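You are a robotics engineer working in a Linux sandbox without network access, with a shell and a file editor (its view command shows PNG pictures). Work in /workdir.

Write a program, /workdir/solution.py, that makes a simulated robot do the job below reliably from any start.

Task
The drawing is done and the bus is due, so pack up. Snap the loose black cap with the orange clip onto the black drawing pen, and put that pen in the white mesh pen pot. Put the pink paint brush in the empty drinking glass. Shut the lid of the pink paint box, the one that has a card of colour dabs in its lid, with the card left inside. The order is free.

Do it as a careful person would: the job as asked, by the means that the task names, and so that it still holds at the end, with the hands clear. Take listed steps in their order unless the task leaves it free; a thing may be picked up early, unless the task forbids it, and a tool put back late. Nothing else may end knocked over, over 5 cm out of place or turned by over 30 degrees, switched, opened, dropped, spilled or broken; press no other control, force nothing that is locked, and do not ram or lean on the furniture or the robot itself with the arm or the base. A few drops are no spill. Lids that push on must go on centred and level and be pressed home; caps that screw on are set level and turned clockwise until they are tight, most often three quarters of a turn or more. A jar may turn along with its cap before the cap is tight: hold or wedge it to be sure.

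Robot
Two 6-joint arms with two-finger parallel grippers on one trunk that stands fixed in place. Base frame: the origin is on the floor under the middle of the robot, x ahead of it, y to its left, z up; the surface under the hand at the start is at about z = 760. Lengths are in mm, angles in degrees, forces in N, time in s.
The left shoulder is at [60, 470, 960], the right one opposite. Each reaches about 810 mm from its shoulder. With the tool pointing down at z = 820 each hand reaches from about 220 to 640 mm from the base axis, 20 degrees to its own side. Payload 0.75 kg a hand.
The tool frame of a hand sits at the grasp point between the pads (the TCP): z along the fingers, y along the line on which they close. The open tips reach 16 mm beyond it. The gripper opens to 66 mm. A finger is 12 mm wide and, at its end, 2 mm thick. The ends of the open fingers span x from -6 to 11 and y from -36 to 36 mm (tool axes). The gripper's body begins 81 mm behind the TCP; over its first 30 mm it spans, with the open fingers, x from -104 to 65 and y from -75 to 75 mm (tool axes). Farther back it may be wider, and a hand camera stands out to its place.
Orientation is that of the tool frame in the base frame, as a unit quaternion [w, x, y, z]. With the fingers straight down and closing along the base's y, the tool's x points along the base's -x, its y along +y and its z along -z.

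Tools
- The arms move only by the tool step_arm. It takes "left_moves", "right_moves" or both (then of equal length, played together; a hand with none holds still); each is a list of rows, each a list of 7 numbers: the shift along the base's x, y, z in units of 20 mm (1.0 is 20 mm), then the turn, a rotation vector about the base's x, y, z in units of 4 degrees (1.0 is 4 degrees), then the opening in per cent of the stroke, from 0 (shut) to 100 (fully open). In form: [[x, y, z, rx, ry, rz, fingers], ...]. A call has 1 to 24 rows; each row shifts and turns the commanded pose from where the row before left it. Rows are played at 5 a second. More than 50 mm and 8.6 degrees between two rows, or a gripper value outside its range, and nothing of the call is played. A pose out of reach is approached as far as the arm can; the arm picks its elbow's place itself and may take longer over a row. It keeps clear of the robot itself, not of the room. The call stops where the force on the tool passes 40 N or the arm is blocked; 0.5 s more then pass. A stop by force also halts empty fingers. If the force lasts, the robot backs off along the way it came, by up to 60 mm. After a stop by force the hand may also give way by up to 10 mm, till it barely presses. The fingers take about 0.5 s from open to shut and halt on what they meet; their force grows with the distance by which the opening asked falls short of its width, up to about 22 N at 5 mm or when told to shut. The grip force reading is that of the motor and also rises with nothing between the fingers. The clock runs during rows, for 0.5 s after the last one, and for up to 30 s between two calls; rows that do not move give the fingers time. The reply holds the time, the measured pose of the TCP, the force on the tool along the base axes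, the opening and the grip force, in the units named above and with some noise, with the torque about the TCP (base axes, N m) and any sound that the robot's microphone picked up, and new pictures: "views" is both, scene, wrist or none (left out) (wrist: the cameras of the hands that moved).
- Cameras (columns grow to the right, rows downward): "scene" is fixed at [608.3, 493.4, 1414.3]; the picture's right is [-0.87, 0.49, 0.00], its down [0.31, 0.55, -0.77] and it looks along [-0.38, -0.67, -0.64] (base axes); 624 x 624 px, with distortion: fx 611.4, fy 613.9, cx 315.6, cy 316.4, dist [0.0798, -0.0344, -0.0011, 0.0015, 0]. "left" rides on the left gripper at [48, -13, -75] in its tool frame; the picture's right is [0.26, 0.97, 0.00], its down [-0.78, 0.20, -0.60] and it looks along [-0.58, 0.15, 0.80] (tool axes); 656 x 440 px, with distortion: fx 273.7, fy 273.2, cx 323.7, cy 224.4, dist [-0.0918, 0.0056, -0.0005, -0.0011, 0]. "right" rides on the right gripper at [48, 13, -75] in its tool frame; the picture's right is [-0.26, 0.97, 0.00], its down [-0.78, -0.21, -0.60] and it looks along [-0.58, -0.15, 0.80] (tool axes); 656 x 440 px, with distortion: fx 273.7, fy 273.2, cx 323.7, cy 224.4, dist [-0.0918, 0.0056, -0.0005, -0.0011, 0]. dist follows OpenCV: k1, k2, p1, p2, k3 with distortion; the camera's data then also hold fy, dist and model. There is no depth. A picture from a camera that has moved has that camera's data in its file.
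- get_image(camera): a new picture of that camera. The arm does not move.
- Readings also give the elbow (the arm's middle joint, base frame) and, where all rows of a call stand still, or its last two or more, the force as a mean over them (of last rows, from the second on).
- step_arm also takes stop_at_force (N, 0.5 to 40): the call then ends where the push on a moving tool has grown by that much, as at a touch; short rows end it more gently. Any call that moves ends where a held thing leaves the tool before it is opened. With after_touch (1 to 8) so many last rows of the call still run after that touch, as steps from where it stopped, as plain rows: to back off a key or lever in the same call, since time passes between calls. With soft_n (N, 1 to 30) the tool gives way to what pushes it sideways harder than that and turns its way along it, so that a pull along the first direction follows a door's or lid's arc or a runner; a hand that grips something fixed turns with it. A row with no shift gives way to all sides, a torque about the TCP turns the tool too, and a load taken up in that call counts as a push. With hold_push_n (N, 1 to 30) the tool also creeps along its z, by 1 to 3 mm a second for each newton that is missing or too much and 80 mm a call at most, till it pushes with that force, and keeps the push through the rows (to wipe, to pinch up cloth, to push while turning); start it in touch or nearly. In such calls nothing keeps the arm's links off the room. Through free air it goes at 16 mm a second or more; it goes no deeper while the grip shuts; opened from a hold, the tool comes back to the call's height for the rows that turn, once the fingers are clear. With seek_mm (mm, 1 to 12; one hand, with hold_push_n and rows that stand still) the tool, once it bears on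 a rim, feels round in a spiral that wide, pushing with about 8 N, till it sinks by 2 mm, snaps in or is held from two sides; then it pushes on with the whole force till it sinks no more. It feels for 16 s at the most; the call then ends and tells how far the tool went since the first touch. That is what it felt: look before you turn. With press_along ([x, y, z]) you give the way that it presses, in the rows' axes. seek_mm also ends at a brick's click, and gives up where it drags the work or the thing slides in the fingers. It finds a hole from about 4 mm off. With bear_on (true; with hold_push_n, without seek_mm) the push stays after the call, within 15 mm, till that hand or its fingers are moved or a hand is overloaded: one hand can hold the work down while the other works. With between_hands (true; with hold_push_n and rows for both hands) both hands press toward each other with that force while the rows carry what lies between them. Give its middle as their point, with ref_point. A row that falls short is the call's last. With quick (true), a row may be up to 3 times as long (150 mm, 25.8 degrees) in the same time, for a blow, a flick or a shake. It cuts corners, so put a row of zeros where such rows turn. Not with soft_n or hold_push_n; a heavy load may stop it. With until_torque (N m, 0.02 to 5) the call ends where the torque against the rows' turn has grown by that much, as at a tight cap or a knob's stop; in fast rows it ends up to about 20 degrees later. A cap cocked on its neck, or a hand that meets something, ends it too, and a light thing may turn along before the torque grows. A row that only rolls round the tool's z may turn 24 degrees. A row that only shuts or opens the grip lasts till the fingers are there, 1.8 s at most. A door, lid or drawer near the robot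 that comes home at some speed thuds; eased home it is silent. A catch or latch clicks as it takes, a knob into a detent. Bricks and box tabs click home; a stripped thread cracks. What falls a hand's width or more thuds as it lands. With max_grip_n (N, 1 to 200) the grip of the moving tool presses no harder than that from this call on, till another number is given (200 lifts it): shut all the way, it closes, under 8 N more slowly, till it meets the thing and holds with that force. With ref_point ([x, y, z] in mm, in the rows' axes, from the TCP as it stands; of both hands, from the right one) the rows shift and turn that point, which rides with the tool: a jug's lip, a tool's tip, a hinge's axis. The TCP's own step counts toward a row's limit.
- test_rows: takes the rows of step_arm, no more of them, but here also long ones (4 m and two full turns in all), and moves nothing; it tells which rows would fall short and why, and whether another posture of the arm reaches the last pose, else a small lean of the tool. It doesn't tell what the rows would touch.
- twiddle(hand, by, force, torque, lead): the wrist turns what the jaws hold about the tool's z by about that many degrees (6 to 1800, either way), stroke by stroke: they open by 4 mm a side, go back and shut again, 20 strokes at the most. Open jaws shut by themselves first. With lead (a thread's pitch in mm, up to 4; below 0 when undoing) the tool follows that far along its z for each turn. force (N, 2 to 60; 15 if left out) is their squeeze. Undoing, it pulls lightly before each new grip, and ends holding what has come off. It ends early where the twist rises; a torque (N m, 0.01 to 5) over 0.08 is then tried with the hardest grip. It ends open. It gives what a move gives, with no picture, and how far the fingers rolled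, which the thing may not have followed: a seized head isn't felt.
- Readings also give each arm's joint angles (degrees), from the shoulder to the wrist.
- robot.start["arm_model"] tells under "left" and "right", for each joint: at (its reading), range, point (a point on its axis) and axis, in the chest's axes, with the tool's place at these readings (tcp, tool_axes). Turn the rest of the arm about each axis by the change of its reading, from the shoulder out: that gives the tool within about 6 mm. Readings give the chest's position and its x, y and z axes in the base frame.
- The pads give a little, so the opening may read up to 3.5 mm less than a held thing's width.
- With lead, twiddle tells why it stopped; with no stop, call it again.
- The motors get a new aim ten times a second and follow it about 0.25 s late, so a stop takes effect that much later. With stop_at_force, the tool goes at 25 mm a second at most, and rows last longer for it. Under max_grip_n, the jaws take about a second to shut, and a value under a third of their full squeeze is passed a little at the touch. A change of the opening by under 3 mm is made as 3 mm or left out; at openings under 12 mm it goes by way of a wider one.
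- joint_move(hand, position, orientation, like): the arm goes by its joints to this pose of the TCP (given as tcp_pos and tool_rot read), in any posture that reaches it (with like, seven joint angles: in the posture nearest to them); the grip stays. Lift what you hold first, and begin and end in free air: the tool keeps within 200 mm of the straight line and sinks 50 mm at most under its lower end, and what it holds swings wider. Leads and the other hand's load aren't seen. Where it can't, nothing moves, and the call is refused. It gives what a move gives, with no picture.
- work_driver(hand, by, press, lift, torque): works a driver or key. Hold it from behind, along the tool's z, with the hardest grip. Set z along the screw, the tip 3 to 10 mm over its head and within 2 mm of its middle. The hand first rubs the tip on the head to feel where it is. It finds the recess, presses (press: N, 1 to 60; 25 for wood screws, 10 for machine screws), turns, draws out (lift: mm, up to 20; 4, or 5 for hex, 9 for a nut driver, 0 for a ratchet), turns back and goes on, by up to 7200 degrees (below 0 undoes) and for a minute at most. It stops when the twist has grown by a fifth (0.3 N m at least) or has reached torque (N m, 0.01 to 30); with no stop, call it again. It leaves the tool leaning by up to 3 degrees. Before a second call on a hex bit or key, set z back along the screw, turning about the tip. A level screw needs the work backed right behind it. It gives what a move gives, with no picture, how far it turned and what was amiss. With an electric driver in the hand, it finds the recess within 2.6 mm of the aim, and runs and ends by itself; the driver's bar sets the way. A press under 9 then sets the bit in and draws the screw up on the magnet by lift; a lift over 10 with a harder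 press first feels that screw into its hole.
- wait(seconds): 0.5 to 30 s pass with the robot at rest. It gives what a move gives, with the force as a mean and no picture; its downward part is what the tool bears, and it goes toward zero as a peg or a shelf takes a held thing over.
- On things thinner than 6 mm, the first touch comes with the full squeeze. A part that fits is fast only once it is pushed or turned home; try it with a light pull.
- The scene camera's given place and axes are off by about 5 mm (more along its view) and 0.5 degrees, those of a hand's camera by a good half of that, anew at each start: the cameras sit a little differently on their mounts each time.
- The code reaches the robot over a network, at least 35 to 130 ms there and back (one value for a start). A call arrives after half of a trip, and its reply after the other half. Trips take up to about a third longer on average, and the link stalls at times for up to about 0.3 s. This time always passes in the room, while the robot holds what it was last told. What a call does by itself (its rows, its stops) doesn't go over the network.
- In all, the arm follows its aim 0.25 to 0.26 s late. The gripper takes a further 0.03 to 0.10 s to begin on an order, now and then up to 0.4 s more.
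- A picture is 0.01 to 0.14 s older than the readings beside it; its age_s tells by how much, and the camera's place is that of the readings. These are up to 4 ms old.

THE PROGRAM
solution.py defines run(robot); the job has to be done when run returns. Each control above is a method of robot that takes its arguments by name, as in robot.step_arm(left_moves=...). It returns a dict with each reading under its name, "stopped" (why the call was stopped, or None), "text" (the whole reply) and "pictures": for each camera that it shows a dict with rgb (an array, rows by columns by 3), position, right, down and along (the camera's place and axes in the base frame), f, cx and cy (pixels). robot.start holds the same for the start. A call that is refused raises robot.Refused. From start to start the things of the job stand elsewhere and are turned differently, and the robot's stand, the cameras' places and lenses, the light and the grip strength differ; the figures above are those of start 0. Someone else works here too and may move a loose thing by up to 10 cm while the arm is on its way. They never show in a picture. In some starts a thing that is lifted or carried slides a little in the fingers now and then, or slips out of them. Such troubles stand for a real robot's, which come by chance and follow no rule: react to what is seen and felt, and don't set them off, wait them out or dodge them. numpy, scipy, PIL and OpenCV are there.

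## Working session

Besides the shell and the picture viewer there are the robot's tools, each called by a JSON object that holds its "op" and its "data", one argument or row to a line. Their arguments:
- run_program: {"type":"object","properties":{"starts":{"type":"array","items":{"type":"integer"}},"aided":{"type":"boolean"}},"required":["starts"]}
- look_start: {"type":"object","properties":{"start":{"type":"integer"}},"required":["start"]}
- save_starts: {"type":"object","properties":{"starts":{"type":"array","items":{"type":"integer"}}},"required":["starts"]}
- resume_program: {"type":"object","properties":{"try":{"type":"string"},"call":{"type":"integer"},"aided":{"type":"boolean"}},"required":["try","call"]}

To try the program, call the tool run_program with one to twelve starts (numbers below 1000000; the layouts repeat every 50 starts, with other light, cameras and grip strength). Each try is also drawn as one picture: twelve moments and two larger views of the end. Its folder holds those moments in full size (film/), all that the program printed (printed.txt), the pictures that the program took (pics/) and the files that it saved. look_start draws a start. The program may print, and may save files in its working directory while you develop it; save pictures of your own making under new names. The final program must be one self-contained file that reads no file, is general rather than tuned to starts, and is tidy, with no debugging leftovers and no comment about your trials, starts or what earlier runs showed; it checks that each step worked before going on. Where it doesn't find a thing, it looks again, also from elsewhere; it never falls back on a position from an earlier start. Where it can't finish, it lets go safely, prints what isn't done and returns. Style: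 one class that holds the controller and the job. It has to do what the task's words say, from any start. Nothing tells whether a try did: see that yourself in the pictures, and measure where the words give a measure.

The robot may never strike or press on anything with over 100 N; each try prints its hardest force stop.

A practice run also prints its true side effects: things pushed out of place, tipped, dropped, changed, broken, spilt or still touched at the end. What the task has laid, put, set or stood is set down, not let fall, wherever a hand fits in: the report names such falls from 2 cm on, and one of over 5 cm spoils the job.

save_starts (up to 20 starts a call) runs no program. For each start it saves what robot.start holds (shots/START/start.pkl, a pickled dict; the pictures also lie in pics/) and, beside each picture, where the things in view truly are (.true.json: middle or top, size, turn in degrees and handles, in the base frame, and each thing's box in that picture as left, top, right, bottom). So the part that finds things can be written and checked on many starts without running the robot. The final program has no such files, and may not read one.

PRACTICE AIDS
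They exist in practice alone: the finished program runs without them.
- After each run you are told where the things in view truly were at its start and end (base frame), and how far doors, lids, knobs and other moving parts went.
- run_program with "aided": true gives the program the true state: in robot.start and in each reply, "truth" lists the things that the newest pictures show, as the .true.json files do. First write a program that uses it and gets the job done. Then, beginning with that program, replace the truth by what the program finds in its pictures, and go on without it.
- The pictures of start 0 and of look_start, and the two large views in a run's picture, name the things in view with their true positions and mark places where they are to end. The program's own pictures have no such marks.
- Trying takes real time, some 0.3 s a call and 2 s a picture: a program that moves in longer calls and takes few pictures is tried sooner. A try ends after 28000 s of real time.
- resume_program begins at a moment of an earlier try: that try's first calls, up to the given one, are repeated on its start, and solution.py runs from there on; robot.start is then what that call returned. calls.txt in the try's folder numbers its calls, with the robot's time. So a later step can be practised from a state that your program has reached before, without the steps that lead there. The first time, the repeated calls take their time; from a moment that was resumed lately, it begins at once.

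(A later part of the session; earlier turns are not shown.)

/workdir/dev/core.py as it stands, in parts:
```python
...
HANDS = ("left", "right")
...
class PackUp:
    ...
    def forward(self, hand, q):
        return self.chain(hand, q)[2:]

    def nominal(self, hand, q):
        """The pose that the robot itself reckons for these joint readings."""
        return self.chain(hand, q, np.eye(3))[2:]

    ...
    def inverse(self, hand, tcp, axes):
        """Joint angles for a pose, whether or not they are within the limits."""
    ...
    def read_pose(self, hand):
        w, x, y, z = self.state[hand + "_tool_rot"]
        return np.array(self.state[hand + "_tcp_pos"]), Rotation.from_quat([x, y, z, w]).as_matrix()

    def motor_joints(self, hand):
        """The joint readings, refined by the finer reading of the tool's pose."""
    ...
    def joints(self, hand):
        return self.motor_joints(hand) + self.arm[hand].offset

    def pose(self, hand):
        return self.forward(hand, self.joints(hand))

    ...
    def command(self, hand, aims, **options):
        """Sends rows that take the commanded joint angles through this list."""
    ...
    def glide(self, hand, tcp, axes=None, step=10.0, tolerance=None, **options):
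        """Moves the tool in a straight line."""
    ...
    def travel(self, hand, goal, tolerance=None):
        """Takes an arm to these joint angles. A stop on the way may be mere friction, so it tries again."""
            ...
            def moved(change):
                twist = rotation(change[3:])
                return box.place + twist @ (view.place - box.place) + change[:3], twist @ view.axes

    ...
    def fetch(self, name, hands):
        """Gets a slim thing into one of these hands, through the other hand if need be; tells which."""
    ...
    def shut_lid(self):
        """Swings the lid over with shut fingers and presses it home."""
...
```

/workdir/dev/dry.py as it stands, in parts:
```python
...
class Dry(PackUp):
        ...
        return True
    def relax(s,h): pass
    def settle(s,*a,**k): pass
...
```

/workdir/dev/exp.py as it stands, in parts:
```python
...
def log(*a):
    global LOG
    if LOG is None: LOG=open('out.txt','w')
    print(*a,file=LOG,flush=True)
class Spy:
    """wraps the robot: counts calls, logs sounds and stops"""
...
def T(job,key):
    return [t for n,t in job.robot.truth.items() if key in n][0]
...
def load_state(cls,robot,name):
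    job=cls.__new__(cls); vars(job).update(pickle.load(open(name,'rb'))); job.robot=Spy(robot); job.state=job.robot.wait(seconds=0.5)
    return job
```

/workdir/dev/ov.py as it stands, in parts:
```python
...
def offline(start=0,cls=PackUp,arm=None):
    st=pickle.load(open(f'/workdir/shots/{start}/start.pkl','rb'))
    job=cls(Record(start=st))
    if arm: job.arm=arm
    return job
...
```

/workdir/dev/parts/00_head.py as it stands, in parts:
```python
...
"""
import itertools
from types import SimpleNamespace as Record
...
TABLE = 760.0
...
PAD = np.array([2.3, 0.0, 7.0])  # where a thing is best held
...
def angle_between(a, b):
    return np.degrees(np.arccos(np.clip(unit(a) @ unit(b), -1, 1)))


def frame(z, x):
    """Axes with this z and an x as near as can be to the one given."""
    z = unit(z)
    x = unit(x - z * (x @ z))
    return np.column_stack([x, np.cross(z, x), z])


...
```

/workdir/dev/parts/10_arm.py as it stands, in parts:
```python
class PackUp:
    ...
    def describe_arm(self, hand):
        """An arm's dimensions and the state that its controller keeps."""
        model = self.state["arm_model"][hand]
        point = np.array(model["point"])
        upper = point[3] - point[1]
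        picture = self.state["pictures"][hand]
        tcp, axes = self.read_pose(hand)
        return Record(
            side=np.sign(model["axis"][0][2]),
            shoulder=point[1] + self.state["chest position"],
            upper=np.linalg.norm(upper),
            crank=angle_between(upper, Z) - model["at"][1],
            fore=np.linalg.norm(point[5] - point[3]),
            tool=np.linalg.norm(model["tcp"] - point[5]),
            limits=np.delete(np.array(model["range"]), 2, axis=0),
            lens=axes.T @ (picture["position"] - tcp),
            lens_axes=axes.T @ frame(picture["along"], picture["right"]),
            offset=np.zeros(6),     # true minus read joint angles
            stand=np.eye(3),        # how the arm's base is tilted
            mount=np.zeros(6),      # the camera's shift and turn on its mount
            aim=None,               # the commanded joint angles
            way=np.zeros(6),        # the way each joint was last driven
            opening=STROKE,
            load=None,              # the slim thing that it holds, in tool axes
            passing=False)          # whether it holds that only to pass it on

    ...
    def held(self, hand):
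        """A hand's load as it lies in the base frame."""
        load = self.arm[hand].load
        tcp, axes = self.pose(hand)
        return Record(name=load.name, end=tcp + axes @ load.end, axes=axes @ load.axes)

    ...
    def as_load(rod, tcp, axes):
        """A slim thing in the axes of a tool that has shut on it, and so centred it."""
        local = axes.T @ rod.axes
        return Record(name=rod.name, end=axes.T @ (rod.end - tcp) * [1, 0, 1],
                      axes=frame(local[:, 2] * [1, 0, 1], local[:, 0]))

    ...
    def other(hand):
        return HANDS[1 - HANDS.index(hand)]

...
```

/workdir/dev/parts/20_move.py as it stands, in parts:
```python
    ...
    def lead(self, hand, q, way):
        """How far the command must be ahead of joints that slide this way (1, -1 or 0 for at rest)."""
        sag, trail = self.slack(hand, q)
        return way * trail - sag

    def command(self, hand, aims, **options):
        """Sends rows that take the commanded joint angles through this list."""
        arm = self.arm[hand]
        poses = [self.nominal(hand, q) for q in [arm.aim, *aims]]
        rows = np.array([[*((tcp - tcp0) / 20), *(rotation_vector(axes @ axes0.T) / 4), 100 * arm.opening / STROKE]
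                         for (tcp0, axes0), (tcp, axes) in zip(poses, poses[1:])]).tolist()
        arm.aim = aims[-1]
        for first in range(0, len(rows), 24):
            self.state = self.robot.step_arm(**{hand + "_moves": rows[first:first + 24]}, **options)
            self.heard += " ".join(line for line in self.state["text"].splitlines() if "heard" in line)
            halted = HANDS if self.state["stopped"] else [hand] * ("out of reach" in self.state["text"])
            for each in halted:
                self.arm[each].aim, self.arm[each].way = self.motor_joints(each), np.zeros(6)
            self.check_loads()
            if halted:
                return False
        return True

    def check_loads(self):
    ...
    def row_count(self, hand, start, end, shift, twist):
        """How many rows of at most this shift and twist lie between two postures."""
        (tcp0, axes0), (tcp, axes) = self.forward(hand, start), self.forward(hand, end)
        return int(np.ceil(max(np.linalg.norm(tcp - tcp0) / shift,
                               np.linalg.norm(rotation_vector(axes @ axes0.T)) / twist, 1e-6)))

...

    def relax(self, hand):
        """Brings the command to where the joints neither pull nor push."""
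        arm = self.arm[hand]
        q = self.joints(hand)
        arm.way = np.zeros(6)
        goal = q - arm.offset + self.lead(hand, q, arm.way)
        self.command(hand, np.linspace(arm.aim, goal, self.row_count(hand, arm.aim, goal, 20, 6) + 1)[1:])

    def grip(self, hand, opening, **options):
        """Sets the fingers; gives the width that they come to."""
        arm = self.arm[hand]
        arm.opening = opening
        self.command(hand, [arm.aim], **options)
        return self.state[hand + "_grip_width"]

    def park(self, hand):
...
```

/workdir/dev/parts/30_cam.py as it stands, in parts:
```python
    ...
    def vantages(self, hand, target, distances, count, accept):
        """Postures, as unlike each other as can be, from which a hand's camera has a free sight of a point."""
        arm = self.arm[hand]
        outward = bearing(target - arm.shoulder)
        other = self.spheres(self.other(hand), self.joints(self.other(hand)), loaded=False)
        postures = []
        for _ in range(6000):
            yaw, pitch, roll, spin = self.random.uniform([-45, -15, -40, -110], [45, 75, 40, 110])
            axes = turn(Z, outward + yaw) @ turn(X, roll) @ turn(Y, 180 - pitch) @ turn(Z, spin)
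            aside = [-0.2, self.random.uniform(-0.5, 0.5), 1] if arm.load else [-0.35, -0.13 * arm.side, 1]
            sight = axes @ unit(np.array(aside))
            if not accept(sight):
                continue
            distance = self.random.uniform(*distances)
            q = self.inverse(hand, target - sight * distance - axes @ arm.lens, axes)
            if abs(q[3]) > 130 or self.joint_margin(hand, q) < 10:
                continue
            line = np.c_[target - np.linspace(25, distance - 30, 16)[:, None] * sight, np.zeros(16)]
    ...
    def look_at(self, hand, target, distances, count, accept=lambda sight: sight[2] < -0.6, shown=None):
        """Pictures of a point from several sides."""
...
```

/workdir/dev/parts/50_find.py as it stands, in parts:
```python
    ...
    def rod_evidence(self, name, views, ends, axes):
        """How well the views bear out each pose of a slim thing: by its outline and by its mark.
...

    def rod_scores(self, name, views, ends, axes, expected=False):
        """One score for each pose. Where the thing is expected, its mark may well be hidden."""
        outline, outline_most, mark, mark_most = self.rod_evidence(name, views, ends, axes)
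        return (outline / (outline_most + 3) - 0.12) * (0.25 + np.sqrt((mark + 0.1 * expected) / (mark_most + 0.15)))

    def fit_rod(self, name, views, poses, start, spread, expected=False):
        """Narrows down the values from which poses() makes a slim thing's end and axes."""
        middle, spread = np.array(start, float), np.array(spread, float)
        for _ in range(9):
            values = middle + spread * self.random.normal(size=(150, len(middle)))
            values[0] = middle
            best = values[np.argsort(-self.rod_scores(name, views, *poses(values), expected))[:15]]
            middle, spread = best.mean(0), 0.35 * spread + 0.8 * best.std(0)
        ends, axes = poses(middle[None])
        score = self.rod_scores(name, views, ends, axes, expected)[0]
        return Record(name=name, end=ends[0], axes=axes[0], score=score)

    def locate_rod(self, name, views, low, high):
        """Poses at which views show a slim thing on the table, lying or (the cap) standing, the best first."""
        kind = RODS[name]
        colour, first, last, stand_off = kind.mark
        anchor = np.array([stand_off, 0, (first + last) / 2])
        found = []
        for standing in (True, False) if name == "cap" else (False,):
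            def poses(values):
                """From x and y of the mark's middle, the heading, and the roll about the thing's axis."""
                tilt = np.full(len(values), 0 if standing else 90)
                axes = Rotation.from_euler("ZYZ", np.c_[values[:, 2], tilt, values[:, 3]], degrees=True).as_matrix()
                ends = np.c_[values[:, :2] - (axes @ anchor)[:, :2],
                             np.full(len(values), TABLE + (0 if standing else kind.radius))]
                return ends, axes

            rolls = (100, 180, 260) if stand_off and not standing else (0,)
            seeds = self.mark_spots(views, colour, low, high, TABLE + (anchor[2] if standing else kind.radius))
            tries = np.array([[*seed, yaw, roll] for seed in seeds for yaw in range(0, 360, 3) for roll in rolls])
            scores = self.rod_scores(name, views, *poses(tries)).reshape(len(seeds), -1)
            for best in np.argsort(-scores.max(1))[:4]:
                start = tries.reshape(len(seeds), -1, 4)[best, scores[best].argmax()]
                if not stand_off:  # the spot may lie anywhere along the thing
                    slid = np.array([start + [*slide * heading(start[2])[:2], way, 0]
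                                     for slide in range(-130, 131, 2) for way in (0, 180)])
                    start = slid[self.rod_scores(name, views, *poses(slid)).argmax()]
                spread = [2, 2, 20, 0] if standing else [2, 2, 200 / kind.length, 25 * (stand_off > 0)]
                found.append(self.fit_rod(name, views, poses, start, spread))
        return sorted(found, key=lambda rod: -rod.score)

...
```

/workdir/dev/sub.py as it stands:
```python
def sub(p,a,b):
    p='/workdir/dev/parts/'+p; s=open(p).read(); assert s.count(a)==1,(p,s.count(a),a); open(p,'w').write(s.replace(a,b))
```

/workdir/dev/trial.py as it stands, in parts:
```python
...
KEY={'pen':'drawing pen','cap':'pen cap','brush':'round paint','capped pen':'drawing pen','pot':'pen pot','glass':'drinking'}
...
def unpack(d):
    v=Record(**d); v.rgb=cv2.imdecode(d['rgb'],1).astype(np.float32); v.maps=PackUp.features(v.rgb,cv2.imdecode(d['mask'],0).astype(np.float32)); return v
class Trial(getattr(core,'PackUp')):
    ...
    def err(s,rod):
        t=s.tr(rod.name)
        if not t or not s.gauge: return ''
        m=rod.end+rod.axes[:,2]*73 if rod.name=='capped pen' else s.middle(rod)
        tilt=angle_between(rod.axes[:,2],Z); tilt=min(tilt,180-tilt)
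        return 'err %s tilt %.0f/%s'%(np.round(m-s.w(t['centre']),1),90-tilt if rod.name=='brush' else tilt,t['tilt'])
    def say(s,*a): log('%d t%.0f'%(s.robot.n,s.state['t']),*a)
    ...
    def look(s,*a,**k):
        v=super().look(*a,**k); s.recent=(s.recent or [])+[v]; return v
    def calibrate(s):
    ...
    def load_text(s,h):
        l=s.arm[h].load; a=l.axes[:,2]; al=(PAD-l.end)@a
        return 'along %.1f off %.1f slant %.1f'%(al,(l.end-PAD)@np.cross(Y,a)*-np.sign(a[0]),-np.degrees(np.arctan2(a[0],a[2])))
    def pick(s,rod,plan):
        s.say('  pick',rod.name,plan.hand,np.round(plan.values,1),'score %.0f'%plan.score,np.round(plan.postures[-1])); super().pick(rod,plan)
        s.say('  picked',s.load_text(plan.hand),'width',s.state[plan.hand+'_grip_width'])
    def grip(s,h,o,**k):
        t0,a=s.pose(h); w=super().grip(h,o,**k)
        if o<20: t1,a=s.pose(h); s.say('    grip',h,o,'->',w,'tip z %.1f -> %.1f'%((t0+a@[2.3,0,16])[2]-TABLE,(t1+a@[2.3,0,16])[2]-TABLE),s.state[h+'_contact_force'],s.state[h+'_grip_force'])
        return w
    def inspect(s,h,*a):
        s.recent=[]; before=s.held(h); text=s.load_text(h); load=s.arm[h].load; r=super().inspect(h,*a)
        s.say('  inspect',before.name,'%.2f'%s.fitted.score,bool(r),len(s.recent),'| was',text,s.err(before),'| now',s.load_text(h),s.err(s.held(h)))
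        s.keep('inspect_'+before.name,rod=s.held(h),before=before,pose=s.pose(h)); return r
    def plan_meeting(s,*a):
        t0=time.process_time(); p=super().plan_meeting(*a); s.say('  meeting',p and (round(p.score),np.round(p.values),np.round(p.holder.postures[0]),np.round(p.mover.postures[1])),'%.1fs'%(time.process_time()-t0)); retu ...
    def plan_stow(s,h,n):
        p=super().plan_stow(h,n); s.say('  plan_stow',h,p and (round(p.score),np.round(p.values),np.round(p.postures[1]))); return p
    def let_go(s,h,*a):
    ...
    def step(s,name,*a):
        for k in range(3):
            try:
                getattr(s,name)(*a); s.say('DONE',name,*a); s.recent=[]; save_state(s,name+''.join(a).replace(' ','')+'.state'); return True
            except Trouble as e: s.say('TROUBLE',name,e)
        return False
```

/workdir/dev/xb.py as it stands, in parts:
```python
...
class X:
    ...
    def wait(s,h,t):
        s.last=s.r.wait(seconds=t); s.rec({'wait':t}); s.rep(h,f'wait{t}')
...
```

```bash
cd /workdir; cat runs/023_start0/out.txt | cut -c1-1200
```

```text
13 t620 found brush 0.69 err [ 0.8 -1.1  0.8] tilt 0/1 3 views
13 t620   pick brush right [ 0.2  0.   0.   9.3 -0.3] score 13 [ 34.  24. 118. -14.  31. 115.]
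22 t629   hover True 0.68 [ 0.3 -1.7  0. ]
24 t633     grip right 0 -> 0.0 tip z 9.6 -> 9.6 [-7.8, -4.5, 4.4] 16.1
the right hand missed the brush
dict_keys(['stopped', 'text', 't', 'left_tcp_pos', 'left_tool_rot', 'left_contact_force', 'left_ft_torque', 'left_grip_width', 'left_grip_force', 'left_joint angles', 'left_elbow', 'right_tcp_pos', 'right_tool_rot', 'right_contact_force', 'right_ft_torque', 'right_grip_width', 'right_grip_force', 'right_joint angles', 'right_elbow', "right joints allow a turn about the tool's z of", 'chest position', 'chest axes', 'truth', 'pictures'])
[{'name': 'round paint brush', 'centre': [390.0, -248.0, 763.0], 'size': [190.0, 8.0, 7.0], 'yaw': -69.0, 'tilt': 1, 'foot_top_z': [758.0, 768.0]}]
[{'name': 'black drawing pen', 'centre': [420.0, -115.0, 765.0], 'size': [10.0, 10.0, 127.0], 'yaw': -153.0, 'tilt': 90, 'foot_top_z': [758.0, 772.0]}, {'name': 'pen pot', 'centre': [561.0, -129.0, 809.0], 'size': [80.0, 80.0, 98.0], 'yaw': -90.0, 'tilt': 0, 'foot_top_z': [760.0, 858.0]}, {'name': 'round paint brush', 'centre': [390.0, -248.0, 763.0], 'size': [190.0, 8.0, 7.0], 'yaw': -69.0, 'tilt': 1, 'foot_top_z': [758.0, 768.0]}, {'name': 'black pen cap', 'centre': [477.0, -38.0, 766.0], 'size': [13.0, 12.0, 37.0], 'yaw': 13.0, 'tilt': 90, 'foot_top_z': [757.0, 774.0]}]
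```

```bash
cd /workdir
cat > solution.py <<'E'
import sys; sys.path.insert(0,'/workdir/dev')
from trial import *
class J(Trial):
    def follow(s,h,path,**k):
        q0=s.joints(h); r=super().follow(h,path,**k); q=s.joints(h)
        log('   follow',len(path),'move',path[-1]-q0,'miss',q-path[-1],'aim-motor',s.arm[h].aim-s.motor_joints(h),'tcp miss',s.pose(h)[0]-s.forward(h,path[-1])[0],s.state[h+'_contact_force']); return r
def run(robot):
    job=load_state(J,robot,'/workdir/runs/022_start0/stowcappedpenpot.state')
    try: job.fetch('brush',['right'])
    except Trouble as e: log(e)
E
```

```text
(no output)
```

{"op": "resume_program", "data": {
  "try": "022_start0",
  "call": 282,
  "aided": true
}}

```text
start 0: the program ran to its end; ended at 637 s after 27 calls; force stops 0; side effects: none; picture: runs/024_start0/film.png
truly, at the start (base frame, mm): black drawing pen middle [480.0, -103.0, 765.0], turned 0.0 degrees; pen pot middle [560.0, -130.0, 809.0], turned -90.0 degrees; round paint brush middle [390.0, -248.0, 763.0], turned -69.0 degrees; drinking glass middle [484.0, -276.0, 813.0], turned 173.0 degrees; new paint box lid middle [489.0, 80.0, 836.0], turned to 112.7 degrees (shut 0.0, open 185.0); new umber paint pan middle [375.0, 92.0, 775.0], turned -90.0 degrees; new olive paint pan middle [375.0, 74.0, 775.0], turned -90.0 degrees; new sap green paint pan middle [375.0, 111.0, 775.0], turned -90.0 degrees; new sepia paint pan middle [375.0, 55.0, 775.0], turned -90.0 degrees; new sienna paint pan middle [375.0, 130.0, 775.0], turned -90.0 degrees; colour swatch card middle [487.0, 80.0, 834.0], turned -90.0 degrees; new slate paint pan middle [375.0, 37.0, 775.0], turned -90.0 degrees; new indigo paint pan middle [396.0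, 92.0, 775.0], turned -90.0 degrees; new turquoise paint pan middle [396.0, 74.0, 775.0], turned -90.0 degrees; new black paint pan middle [375.0, 18.0, 775.0], turned -90.0 degrees; new sky blue paint pan middle [396.0, 111.0, 775.0], turned -90.0 degrees
truly, at the end (base frame, mm): black drawing pen middle [420.0, -115.0, 765.0], turned -153.0 degrees; pen pot middle [561.0, -129.0, 809.0], turned -90.0 degrees; round paint brush middle [390.0, -248.0, 763.0], turned -69.0 degrees; drinking glass middle [484.0, -276.0, 813.0], turned 173.0 degrees; new paint box lid middle [399.0, 81.0, 788.0], turned to -0.0 degrees (shut 0.0, open 185.0); desk lamp plug middle [390.0, -410.0, 772.0], turned -90.0 degrees; black pen cap middle [477.0, -38.0, 766.0], turned 13.0 degrees; desk lamp cord middle [340.0, -531.0, 767.0]; pocket journal middle [676.0, -434.0, 767.0], turned 110.0 degrees; rosemary sprig middle [441.0, 415.0, 879.0], turned -85.0 degrees; glass water jug middle [459.0, 447.0, 873.0], turned -90.0 degrees; orange slice middle [491.0, 451.0, 898.0], turned -20.0 degrees; new paint box middle [400.0, 81.0, 771.0], turned -90.0 degrees; top sketchbook page middle [775.0, -170.0, 773.0], turned to -0.0 degrees (shut 0.0, open 178.0); spiral sketchbook middle [776.0, -175.0, 770.0], turned 102.0 degrees; used paint box lid middle [645.0, 68.0, 773.0], turned to 183.2 degrees (shut 0.0, open 185.0)
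truly, parts that move: new paint box lid turns from 0 (shut) to 185 (open) degrees: 112.7 at the start, -0 to 112.7 on the way, -0 at the end; used paint box lid turns from 0 (shut) to 185 (open) degrees: 183.2 at the start, 183.2 to 183.2 on the way, 183.2 at the end; top sketchbook page turns from 0 (shut) to 178 (open) degrees: -0 at the start, -0 to -0 on the way, -0 at the end; desk lamp switch slides from 0 (shut) to 2 (open) mm: -0 at the start, -0 to -0 on the way, -0 at the end
```

```bash
cd /workdir; cat $(ls -d runs/*_start0 | tail -1)/out.txt | cut -c1-260 | tail -14
```

```text
   follow 37 move [  66.43   21.69  -64.52 -114.23   22.01  188.73] miss [-0.02 -1.64  0.12 -0.57  0.57 -1.69] aim-motor [-0.13  1.47 -0.87  0.21 -0.72  1.87] tcp miss [ 2.07 -0.54 13.29] [-9.9, -13.2, 2.7]
13 t620 found brush 0.72 err [ 0.9 -1.3  0.8] tilt 0/1 3 views
13 t620   pick brush right [ 0.2  0.   0.   9.3 -0.3] score 13 [ 34.  24. 118. -14.  31. 115.]
   follow 8 move [-21.31 -17.48  36.2   15.47 -46.48 -15.97] miss [-0.06 -1.42 -0.43  0.1   0.99 -1.33] aim-motor [-0.09 -0.6   0.55  0.02 -1.23  1.15] tcp miss [ 2.94  1.1  10.94] [13.1, 9.8, -6.9]
   follow 1 move [ 0.    1.38  0.    0.23 -0.24  0.81] miss [-0.17 -1.41  0.3   0.23 -0.24 -1.14] aim-motor [ 0.08  1.4   0.25 -0.2  -0.99  1.32] tcp miss [1.88 0.64 8.24] [2.5, 2.6, 5.7]
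   follow 1 move [ 0.    2.02  0.    0.15 -0.29  0.71] miss [ 0.01 -1.54  0.1  -0.16 -0.04 -1.03] aim-motor [ 0.07  1.53  0.16 -0.04 -0.94  1.21] tcp miss [2.84 1.65 9.94] [-2.4, 0.5, 5.8]
   follow 1 move [ 0.    0.81  0.    0.14 -0.16  1.05] miss [-0.01 -0.79  0.   -0.12  0.13 -0.66] aim-motor [ 0.08  0.78  0.17  0.08 -1.07  0.84] tcp miss [1.44 0.51 5.26] [3.0, 1.0, 1.7]
   follow 1 move [ 0.    1.26  0.    0.2  -0.23  0.69] miss [ 0.03 -1.31  0.04  0.28  0.04 -1.  ] aim-motor [ 0.05  1.3   0.14 -0.19 -1.11  1.18] tcp miss [1.87 2.17 8.53] [-0.3, 2.2, 3.2]
   follow 1 move [ 0.    1.79  0.   -0.4   0.    1.04] miss [-0.02 -1.69  0.03 -0.08 -0.14 -0.99] aim-motor [ 0.07  1.68  0.12 -0.13 -0.96  1.17] tcp miss [ 3.86  2.34 11.29] [0.3, 0.4, 5.8]
22 t630   hover True 0.68 [-0.4  0.8  0. ]
   follow 10 move [-0.55  7.73 -0.45 -2.6  -6.26  3.55] miss [-0.09 -1.92  0.28  0.5   0.54 -1.81] aim-motor [ 0.17  1.89 -0.97 -0.71 -0.78  1.99] tcp miss [ 1.62  0.89 11.66] [-9.9, -6.4, 6.1]
24 t634     grip right 0 -> 0.0 tip z 10.5 -> 10.0 [-10.4, -8.1, 3.1] 16.2
   follow 3 move [ 1.09 -4.71  0.39  1.58  5.27  0.92] miss [-0.46 -1.59 -0.21  0.29  0.72 -1.84] aim-motor [ 0.61 -0.44  0.33 -0.17 -0.52  2.02] tcp miss [ 3.76 -0.95 11.14] [12.6, 7.8, -7.3]
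the right hand missed the brush
```

```bash
cd /workdir; cat > solution.py <<'E'
import sys; sys.path.insert(0,'/workdir/dev')
from trial import *
def probe(job,tag):
    for h in HANDS:
        out=[]
        for d in (25,-25):
            t,a=job.pose(h); job.glide(h,t+d*Z); job.state=job.robot.wait(seconds=0.5); m=job.pose(h)[0]-t-d*Z
            job.state=job.robot.wait(seconds=2); out+=[np.round(m,1),np.round(job.pose(h)[0]-t-d*Z,1)]
        log(tag,h,*out)
def run(robot):
    job=load_state(Trial,robot,'/workdir/runs/019_start0/shut_lid.state')
    job.grip('left',0)
    job.travel('right',job.inverse('right',np.array([380,-330,950.]),frame(-Z,-X)))
    job.travel('left',job.inverse('left',np.array([400,200,810.]),frame(-Z,-X)))
    probe(job,'before')
    keep=job.arm['right'].aim.copy(),job.arm['right'].way.copy()
    job.glide('left',np.array([400,200,779.]))
    job.command('left',[job.arm['left'].aim]*2,hold_push_n=6,seek_mm=2,press_along=[0,0,-1])
    job.arm['right'].aim,job.arm['right'].way=keep
    job.glide('left',np.array([400,200,810.]))
    probe(job,'after seek, right kept')
    keep=job.arm['right'].aim.copy(),job.arm['right'].way.copy()
    job.glide('left',np.array([400,200,779.]))
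    job.command('left',[job.arm['left'].aim]*8,hold_push_n=6,press_along=[0,0,-1])
    job.glide('left',np.array([400,200,810.]))
    probe(job,'after push')
    keep=job.arm['right'].aim.copy(),job.arm['right'].way.copy()
    job.glide('left',np.array([400,200,755.]),stop_at_force=5)
    job.arm['right'].aim,job.arm['right'].way=keep
    job.glide('left',np.array([400,200,810.]))
    probe(job,'after stop_at_force, right kept')
    keep=job.arm['right'].aim.copy(),job.arm['right'].way.copy()
    job.glide('left',np.array([400,200,730.]),step=3)
    job.arm['right'].aim,job.arm['right'].way=keep
    job.glide('left',np.array([400,200,810.]))
    probe(job,'after 40 N, right kept')
    for h in HANDS:
        t,a=job.pose(h); x,y,z,w=Rotation.from_matrix(job.nominal(h,job.arm[h].aim)[1]).as_quat(); goal=job.motor_joints(h); goal[1]-=3; p,a=job.nominal(h,goal); x,y,z,w=Rotation.from_matrix(a).as_quat()
        job.state=job.robot.joint_move(hand=h,position=p.tolist(),orientation=[w,x,y,z],like=list(job.state[h+'_joint angles'])); log('jm',job.read_pose(h)[0]-p); job.arm[h].aim=goal; job.arm[h].way=np.zeros(6)
    probe(job,'after joint_move')
E
```

```text
(no output)
```

{"op": "resume_program", "data": {
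  "try": "019_start0",
  "call": 104,
  "aided": true
}}

```text
start 0: the program ran to its end; ended at 349 s after 89 calls; force stops 1, the hardest at 54 N; side effects: none; picture: runs/025_start0/film.png
truly, at the start (base frame, mm): black drawing pen middle [480.0, -103.0, 765.0], turned 0.0 degrees; pen pot middle [560.0, -130.0, 809.0], turned -90.0 degrees; round paint brush middle [390.0, -248.0, 763.0], turned -69.0 degrees; drinking glass middle [484.0, -276.0, 813.0], turned 173.0 degrees; new paint box lid middle [489.0, 80.0, 836.0], turned to 112.7 degrees (shut 0.0, open 185.0); new umber paint pan middle [375.0, 92.0, 775.0], turned -90.0 degrees; new olive paint pan middle [375.0, 74.0, 775.0], turned -90.0 degrees; new sap green paint pan middle [375.0, 111.0, 775.0], turned -90.0 degrees; new sepia paint pan middle [375.0, 55.0, 775.0], turned -90.0 degrees; new sienna paint pan middle [375.0, 130.0, 775.0], turned -90.0 degrees; colour swatch card middle [487.0, 80.0, 834.0], turned -90.0 degrees; new slate paint pan middle [375.0, 37.0, 775.0], turned -90.0 degrees; new indigo paint pan middle [396.0, 92.0, 775.0], turned -90.0 degrees; new turquoise paint pan middle [396.0, 74.0, 775.0], turned -90.0 degrees; new black paint pan middle [375.0, 18.0, 775.0], turned -90.0 degrees; new sky blue paint pan middle [396.0, 111.0, 775.0], turned -90.0 degrees
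truly, at the end (base frame, mm): black drawing pen middle [480.0, -103.0, 765.0], turned 0.0 degrees; pen pot middle [560.0, -130.0, 809.0], turned -90.0 degrees; round paint brush middle [390.0, -248.0, 763.0], turned -69.0 degrees; drinking glass middle [484.0, -276.0, 813.0], turned 173.0 degrees; new paint box lid middle [399.0, 81.0, 788.0], turned to -0.0 degrees (shut 0.0, open 185.0); new paint box middle [400.0, 81.0, 771.0], turned -90.0 degrees; desk lamp plug middle [390.0, -410.0, 772.0], turned -90.0 degrees; black pen cap middle [390.0, -21.0, 778.0], turned -90.0 degrees; glass water jug middle [459.0, 447.0, 873.0], turned -90.0 degrees; used paint box lid middle [645.0, 68.0, 773.0], turned to 183.2 degrees (shut 0.0, open 185.0); desk lamp cord middle [340.0, -531.0, 767.0]; used coral paint pan middle [728.0, 111.0, 775.0], turned 90.0 degrees; used ochre paint pan middle [728.0, 93.0, 775.0], turned 90.0 degrees; used orange paint pan middle [728.0, 74.0, 775.0], turned 90.0 degrees; used lemon yellow paint pan middle [728.0, 56.0, 775.0], turned 90.0 degrees; used brick red paint pan middle [749.0, 93.0, 775.0], turned 90.0 degrees
truly, parts that move: new paint box lid turns from 0 (shut) to 185 (open) degrees: 112.7 at the start, -0 to 112.7 on the way, -0 at the end; used paint box lid turns from 0 (shut) to 185 (open) degrees: 183.2 at the start, 183.2 to 183.2 on the way, 183.2 at the end; travel journal cover turns from 0 (shut) to 174 (open) degrees: 135 at the start, 135 to 135 on the way, 135 at the end
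```

```bash
cd /workdir; cat $(ls -d runs/*_start0 | tail -1)/out.txt | cut -c1-330
```

```text
2 t193     grip left 0 -> 0.0 tip z 80.7 -> 81.1 [-0.5, 0.4, -9.8] 17.4
before left [ 0.4  1.  -0.7] [1.3 0.8 0.3] [-0.8  0.5 -0. ] [-0.9  1.  -1. ]
before right [ 0.7 -0.2 -0.6] [ 1.  -0.1  0.5] [-0.4 -0.2 -0.8] [-0.7 -0.5 -1.3]
  [call 18 t 235.0 ] the left tool went since the first touch: [0.0, -0.1, 0.2]
after seek, right kept left [-3.   2.9 -7.1] [-3.5  3.2 -6.9] [ -8.1   6.2 -13. ] [ -8.3   6.5 -13.6]
after seek, right kept right [-0.5 -0.3 -1.4] [ 0.3 -0.1 -0.3] [-0.5  0.1 -0.6] [-0.7 -0.1 -1.4]
after push left [-4.1  2.3 -4.5] [-4.6  2.6 -4.5] [ -8.1   5.7 -10. ] [ -8.6   6.3 -10.8]
after push right [-2.  -0.7 -1.4] [-1.6 -0.5 -0.3] [-1.6 -0.8 -1. ] [-2.  -1.  -1.5]
  [call 47 t 280.2 ] stopped in row 1 (left hand): the force on the tool changed by as much as was asked; the commanded pose now lies on the row's line, as far along as the tool got
after stop_at_force, right kept left [ 5.  -3.7  7.3] [ 5.4 -4.5  8.5] [ 4.  -3.2  6.8] [ 4.  -2.9  6.3]
after stop_at_force, right kept right [-0.2 -0.8  4.6] [ 0.2 -0.4  5.3] [-0.8 -0.   3.2] [-1.2 -0.3  2.8]
  [call 62 t 307.5 ] stopped in row 5 (left hand): the force on the tool passed its limit at 54 N (the readings are from after the stop); the commanded pose is now the measured one
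after 40 N, right kept left [ 4.5 -2.5  6.9] [ 4.9 -2.9  8.2] [ 3.6 -2.9  6.2] [ 3.3 -2.2  5.3]
after 40 N, right kept right [ 0.5 -0.1  7.9] [ 0.8 -0.2  9.1] [-0.4 -0.3  7. ] [-0.6 -0.5  6.6]
jm [ -3.9    3.04 -18.57]
jm [ -0.25  -0.02 -10.55]
after joint_move left [ 1.  -0.7 -0.5] [ 1.7 -1.2  0.6] [-0.6  0.2 -1.9] [-0.9  0.6 -2.2]
after joint_move right [-0.8 -0.4  0.3] [-0.3 -0.2  1.1] [-0.3 -0.1 -0.7] [-0.6 -0.2 -1.3]
```

```bash
cd /workdir/dev
python3 - <<'E'
from sub import sub
sub('10_arm.py','''            way=np.zeros(6),        # the way each joint was last driven
''','''            adrift=False,           # whether the robot has changed the command by itself
            way=np.zeros(6),        # the way each joint was last driven
''')
sub('20_move.py','''            halted = HANDS if self.state["stopped"] else [hand] * ("out of reach" in self.state["text"])
            for each in halted:
                self.arm[each].aim, self.arm[each].way = self.motor_joints(each), np.zeros(6)
            self.check_loads()
''','''            halted = self.state["stopped"] or "out of reach" in self.state["text"]
            if halted or "hold_push_n" in options:
                arm.aim, arm.way, arm.adrift = self.neutral(hand), np.zeros(6), True
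                self.arm[self.other(hand)].adrift |= bool(halted)
            self.check_loads()
''')
sub('20_move.py','''    def command(self, hand, aims, **options):''','''    def neutral(self, hand):
        """The command under which an arm's joints neither pull nor push."""
        q = self.motor_joints(hand)
        return q + self.lead(hand, q, 0)

    def command(self, hand, aims, **options):''')
sub('20_move.py','''        arm = self.arm[hand]
        last = first = self.joints(hand)
''','''        arm = self.arm[hand]
        if arm.adrift:
            self.relax(hand)
        last = first = self.joints(hand)
''')
s=open('parts/20_move.py').read()
a=s.index('    def relax'); b=s.index('    def grip')
s=s[:a]+'''    def relax(self, hand):
        """Takes the strain off an arm. A command that is adrift is given anew as a whole pose."""
        arm = self.arm[hand]
        goal, arm.way = self.neutral(hand), np.zeros(6)
        if arm.adrift:
            tcp, axes = self.nominal(hand, goal)
            with contextlib.suppress(self.robot.Refused):
                self.state = self.robot.joint_move(
                    hand=hand, position=tcp.tolist(), like=list(self.state[hand + "_joint angles"]),
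                    orientation=np.roll(Rotation.from_matrix(axes).as_quat(), 1).tolist())
                arm.aim, arm.adrift = goal, bool(self.state["stopped"])
        else:
            self.command(hand, np.linspace(arm.aim, goal, self.row_count(hand, arm.aim, goal, 20, 6) + 1)[1:])

'''+s[b:]
open('parts/20_move.py','w').write(s)
sub('00_head.py','import itertools','import contextlib\nimport itertools')
s=open('parts/50_find.py').read()
a=s.index('    def rod_scores'); b=s.index('    def locate_rod')
s=s[:a]+'''    def rod_scores(self, name, views, ends, axes, expected=False):
        """One score for each pose. Where the thing is expected, its mark may well be hidden."""
        outline, outline_most, mark, mark_most = self.rod_evidence(name, views, ends, axes)
        return (outline / (outline_most + 3) - 0.12) * (0.25 + np.sqrt((mark + 0.1 * expected) / (mark_most + 0.15)))

    def narrow_down(self, scores, start, spread):
        """The values near a start to which scores(), which takes many at once, gives the most."""
        middle, spread = np.array(start, float), np.array(spread, float)
        for _ in range(9):
            values = middle + spread * self.random.normal(size=(150, len(middle)))
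            values[0] = middle
            best = values[np.argsort(-scores(values))[:15]]
            middle, spread = best.mean(0), 0.35 * spread + 0.8 * best.std(0)
        return middle[None]

    def fit_rod(self, name, views, poses, start, spread, expected=False):
        """The best of the ends and axes that poses() makes from values near a start."""
        def scores(values):
            return self.rod_scores(name, views, *poses(values), expected)

        values = self.narrow_down(scores, start, spread)
        ends, axes = poses(values)
        return Record(name=name, end=ends[0], axes=axes[0], score=scores(values)[0])

'''+s[b:]
a=s.index('    def inspect(')
s=s[:a]+'''    def fit_load(self, load, tcp, axes, views):
        """How views show a load to lie between the pads; most likely it has hardly moved."""
        axis = load.axes[:, 2]
        along = (PAD - load.end) @ axis

        def poses(values):
            """From the slide along the load, its shift across and its swivel between the pads."""
            swivel = Rotation.from_rotvec(values[:, 2:] * Y, degrees=True).as_matrix()
            pivot = load.end + along * axis + values[:, 1:2] * np.cross(Y, axis)
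            ends = pivot - (along + values[:, :1]) * (swivel @ axis)
            return tcp + ends @ axes.T, axes @ swivel @ load.axes

        def scores(values):
            outline, outline_most, mark, mark_most = self.rod_evidence(load.name, views, *poses(values))
            return (outline - 0.2 * outline_most + mark - 0.2 * mark_most
                    - 0.25 * np.log1p((values / [2, 1.5, 3]) ** 2).sum(1))

        tries = self.random.normal(size=(3000, 3)) * [4, 2, 6] * self.random.choice([0.4, 1, 3], (3000, 1))
        values = self.narrow_down(scores, tries[scores(tries).argmax()], [2, 0.7, 1.5])
        ends, turned = poses(values)
        return Record(name=load.name, end=ends[0], axes=turned[0], score=scores(values)[0])

    def inspect(self, hand, target):
        """Has both cameras, the other one aimed at a point, measure how a load lies between the pads."""
        closing = self.pose(hand)[1][:, 1]
        views = self.look_at(self.other(hand), target, (130, 210), 2, shown=hand,
                             accept=lambda sight: sight[2] < -0.25 and abs(sight @ closing) > 0.65)
        views.append(self.look(hand, hand))
        seen = self.fit_load(self.arm[hand].load, *self.pose(hand), views)
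        self.arm[hand].load = self.as_load(seen, *self.pose(hand))
        return seen

'''
open('parts/50_find.py','w').write(s)
sub('30_cam.py','''[-0.2, self.random.uniform(-0.5, 0.5), 1] if arm.load''','''[-0.16, self.random.uniform(-0.6, 0.6), 1] if arm.load''')
s=open('trial.py').read()
a=s.index('    def grip(s'); b=s.index('    def plan_meeting')
s=s[:a]+'''    places=None; inhand=None
    def command(s,h,aims,**k):
        try: return super().command(h,aims,**k)
        finally: s.watch()
    def watch(s):
        if not s.gauge: return
        if s.places is None: s.places={}; s.inhand={}
        now={t['name']:t for t in s.robot.last.get('truth') or []}
        for n,key in [*KEY.items(),('box','new paint box lid')]:
            t=[t for m,t in now.items() if key in m]
            if not t or n=='capped pen': continue
            t=t[0]; c=s.w(t.get('pivot',t['centre'])); hs=[h for h in HANDS if s.arm[h].load and n in s.arm[h].load.name]
            if hs:
                s.places.pop(n,None); tcp,ax=s.pose(hs[0]); p=ax.T@(c-tcp); old=s.inhand.get((n,hs[0]))
                if old is None: s.inhand[n,hs[0]]=p
                elif np.linalg.norm(p-old)>3.5: s.say('    ~ SLID',n,hs[0],np.round(p-old,1),'down is',np.round(-ax[2],1)); s.inhand[n,hs[0]]=p
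            else:
                for h in HANDS: s.inhand.pop((n,h),None)
                old=s.places.setdefault(n,c)
                if np.linalg.norm(c-old)>3: s.say('    ~ MOVED',n,np.round(c-old),'to',t['centre'],t.get('tilt')); s.places[n]=c
    def grip(s,h,o,**k):
        w=super().grip(h,o,**k); t1,a=s.pose(h); z=(t1+a@[2.3,0,16])[2]-TABLE
        if o==0 and z<20: s.say('    grip',h,w,'tip z %.1f'%z)
        return w
    def inspect(s,h,*a):
        s.recent=[]; text=s.load_text(h); load=s.arm[h].load; r=super().inspect(h,*a); tcp,ax=s.pose(h); before=Record(name=load.name,end=tcp+ax@load.end,axes=ax@load.axes)
        s.say('  inspect',before.name,'%.1f'%r.score,len(s.recent),'| was',text,s.err(before),'| now',s.load_text(h),s.err(s.held(h)))
        s.keep('inspect_'+before.name,rod=s.held(h),before=before,pose=s.pose(h),load=load); return r
'''+s[b:]
s=s.replace("np.round(p.values),np.round(p.holder.postures[0]),np.round(p.mover.postures[1])),'%.1fs'%(time.process_time()-t0))","np.round(p.values[:7])))")
s=s.replace("p and (round(p.score),np.round(p.values),np.round(p.postures[1])))","p and (round(p.score),np.round(p.values)))")
s=s.replace("v=super().look(*a,**k); s.recent","v=super().look(*a,**k); s.watch(); s.recent")
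open('trial.py','w').write(s)
s=open('dry.py').read()
a=s.index('    def rod_scores'); b=s.index('    def pick(')
s=s[:a]+'''    def fit_load(s,load,tcp,axes,views): s.say('  inspect',load.name,len(views)); return Record(name=load.name,end=tcp+axes@load.end,axes=axes@load.axes,score=9)
'''+s[b:]
open('dry.py','w').write(s)
E
./build.sh
cat > t6.py <<'E'
from ov import *
from trial import unpack
import glob
job=offline(0)
for f in sorted(glob.glob(sys.argv[1])):
    d=pickle.load(open(f,'rb')); views=[unpack(v) for v in d['views']]; tcp,ax=d['pose']; b=d['before']
    load=d.get('load') or job.as_load(b,tcp,ax)
    r=job.fit_load(load,tcp,ax,views); c,yaw,tilt=d['truth'][r.name]
    def e(r):
        m=r.end+r.axes[:,2]*73 if r.name=='capped pen' else job.middle(r)
        t=angle_between(r.axes[:,2],Z); t=min(t,180-t); t=90-t if r.name=='brush' else t
        return '%s tilt %+.0f'%(np.round(ax.T@(m-c),1),t-min(tilt,180-tilt))
    print(f.split('runs/')[1][:-4],len(views),'prior',e(Record(name=r.name,end=tcp+ax@load.end,axes=ax@load.axes)),'fit',e(r),'%.1f'%r.score)
E
python3 t6.py '../runs/022*/v*inspect*'
cat > ../solution.py <<'E'
import sys; sys.path.insert(0,'/workdir/dev')
from trial import *
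def run(robot):
    job=Trial(Spy(robot))
    if job.step('take_stock'):
        job.step('shut_lid'); job.step('cap_pen') and job.step('stow','capped pen','pot') and job.step('stow','brush','glass')
E
```

```text
022_start0/v05_inspect_cap 2 prior [4.8 1.7 5.8] tilt -1 fit [2.8 1.7 3.6] tilt -1 2.1
022_start0/v06_inspect_pen 2 prior [ 0.8  0.8 -3.4] tilt +1 fit [ 4.   0.8 -0.6] tilt -0 4.4
022_start0/v07_inspect_cap 2 prior [-8.5 -1.3 -5.4] tilt -15 fit [ 1.2 -1.3  0.5] tilt -2 2.9
022_start0/v08_inspect_pen 2 prior [ 3.3  0.1 -0.3] tilt -0 fit [ 2.5  0.1 -0.8] tilt -1 1.8
022_start0/v09_inspect_cappedpen 2 prior [-6.2 -1.4 -3.4] tilt -7 fit [ 0.6 -1.4 -4.6] tilt -1 9.6
022_start0/v11_inspect_cappedpen 2 prior [-1.6 -0.2 -5.2] tilt +1 fit [-0.3 -0.2  2.3] tilt -1 8.4
```

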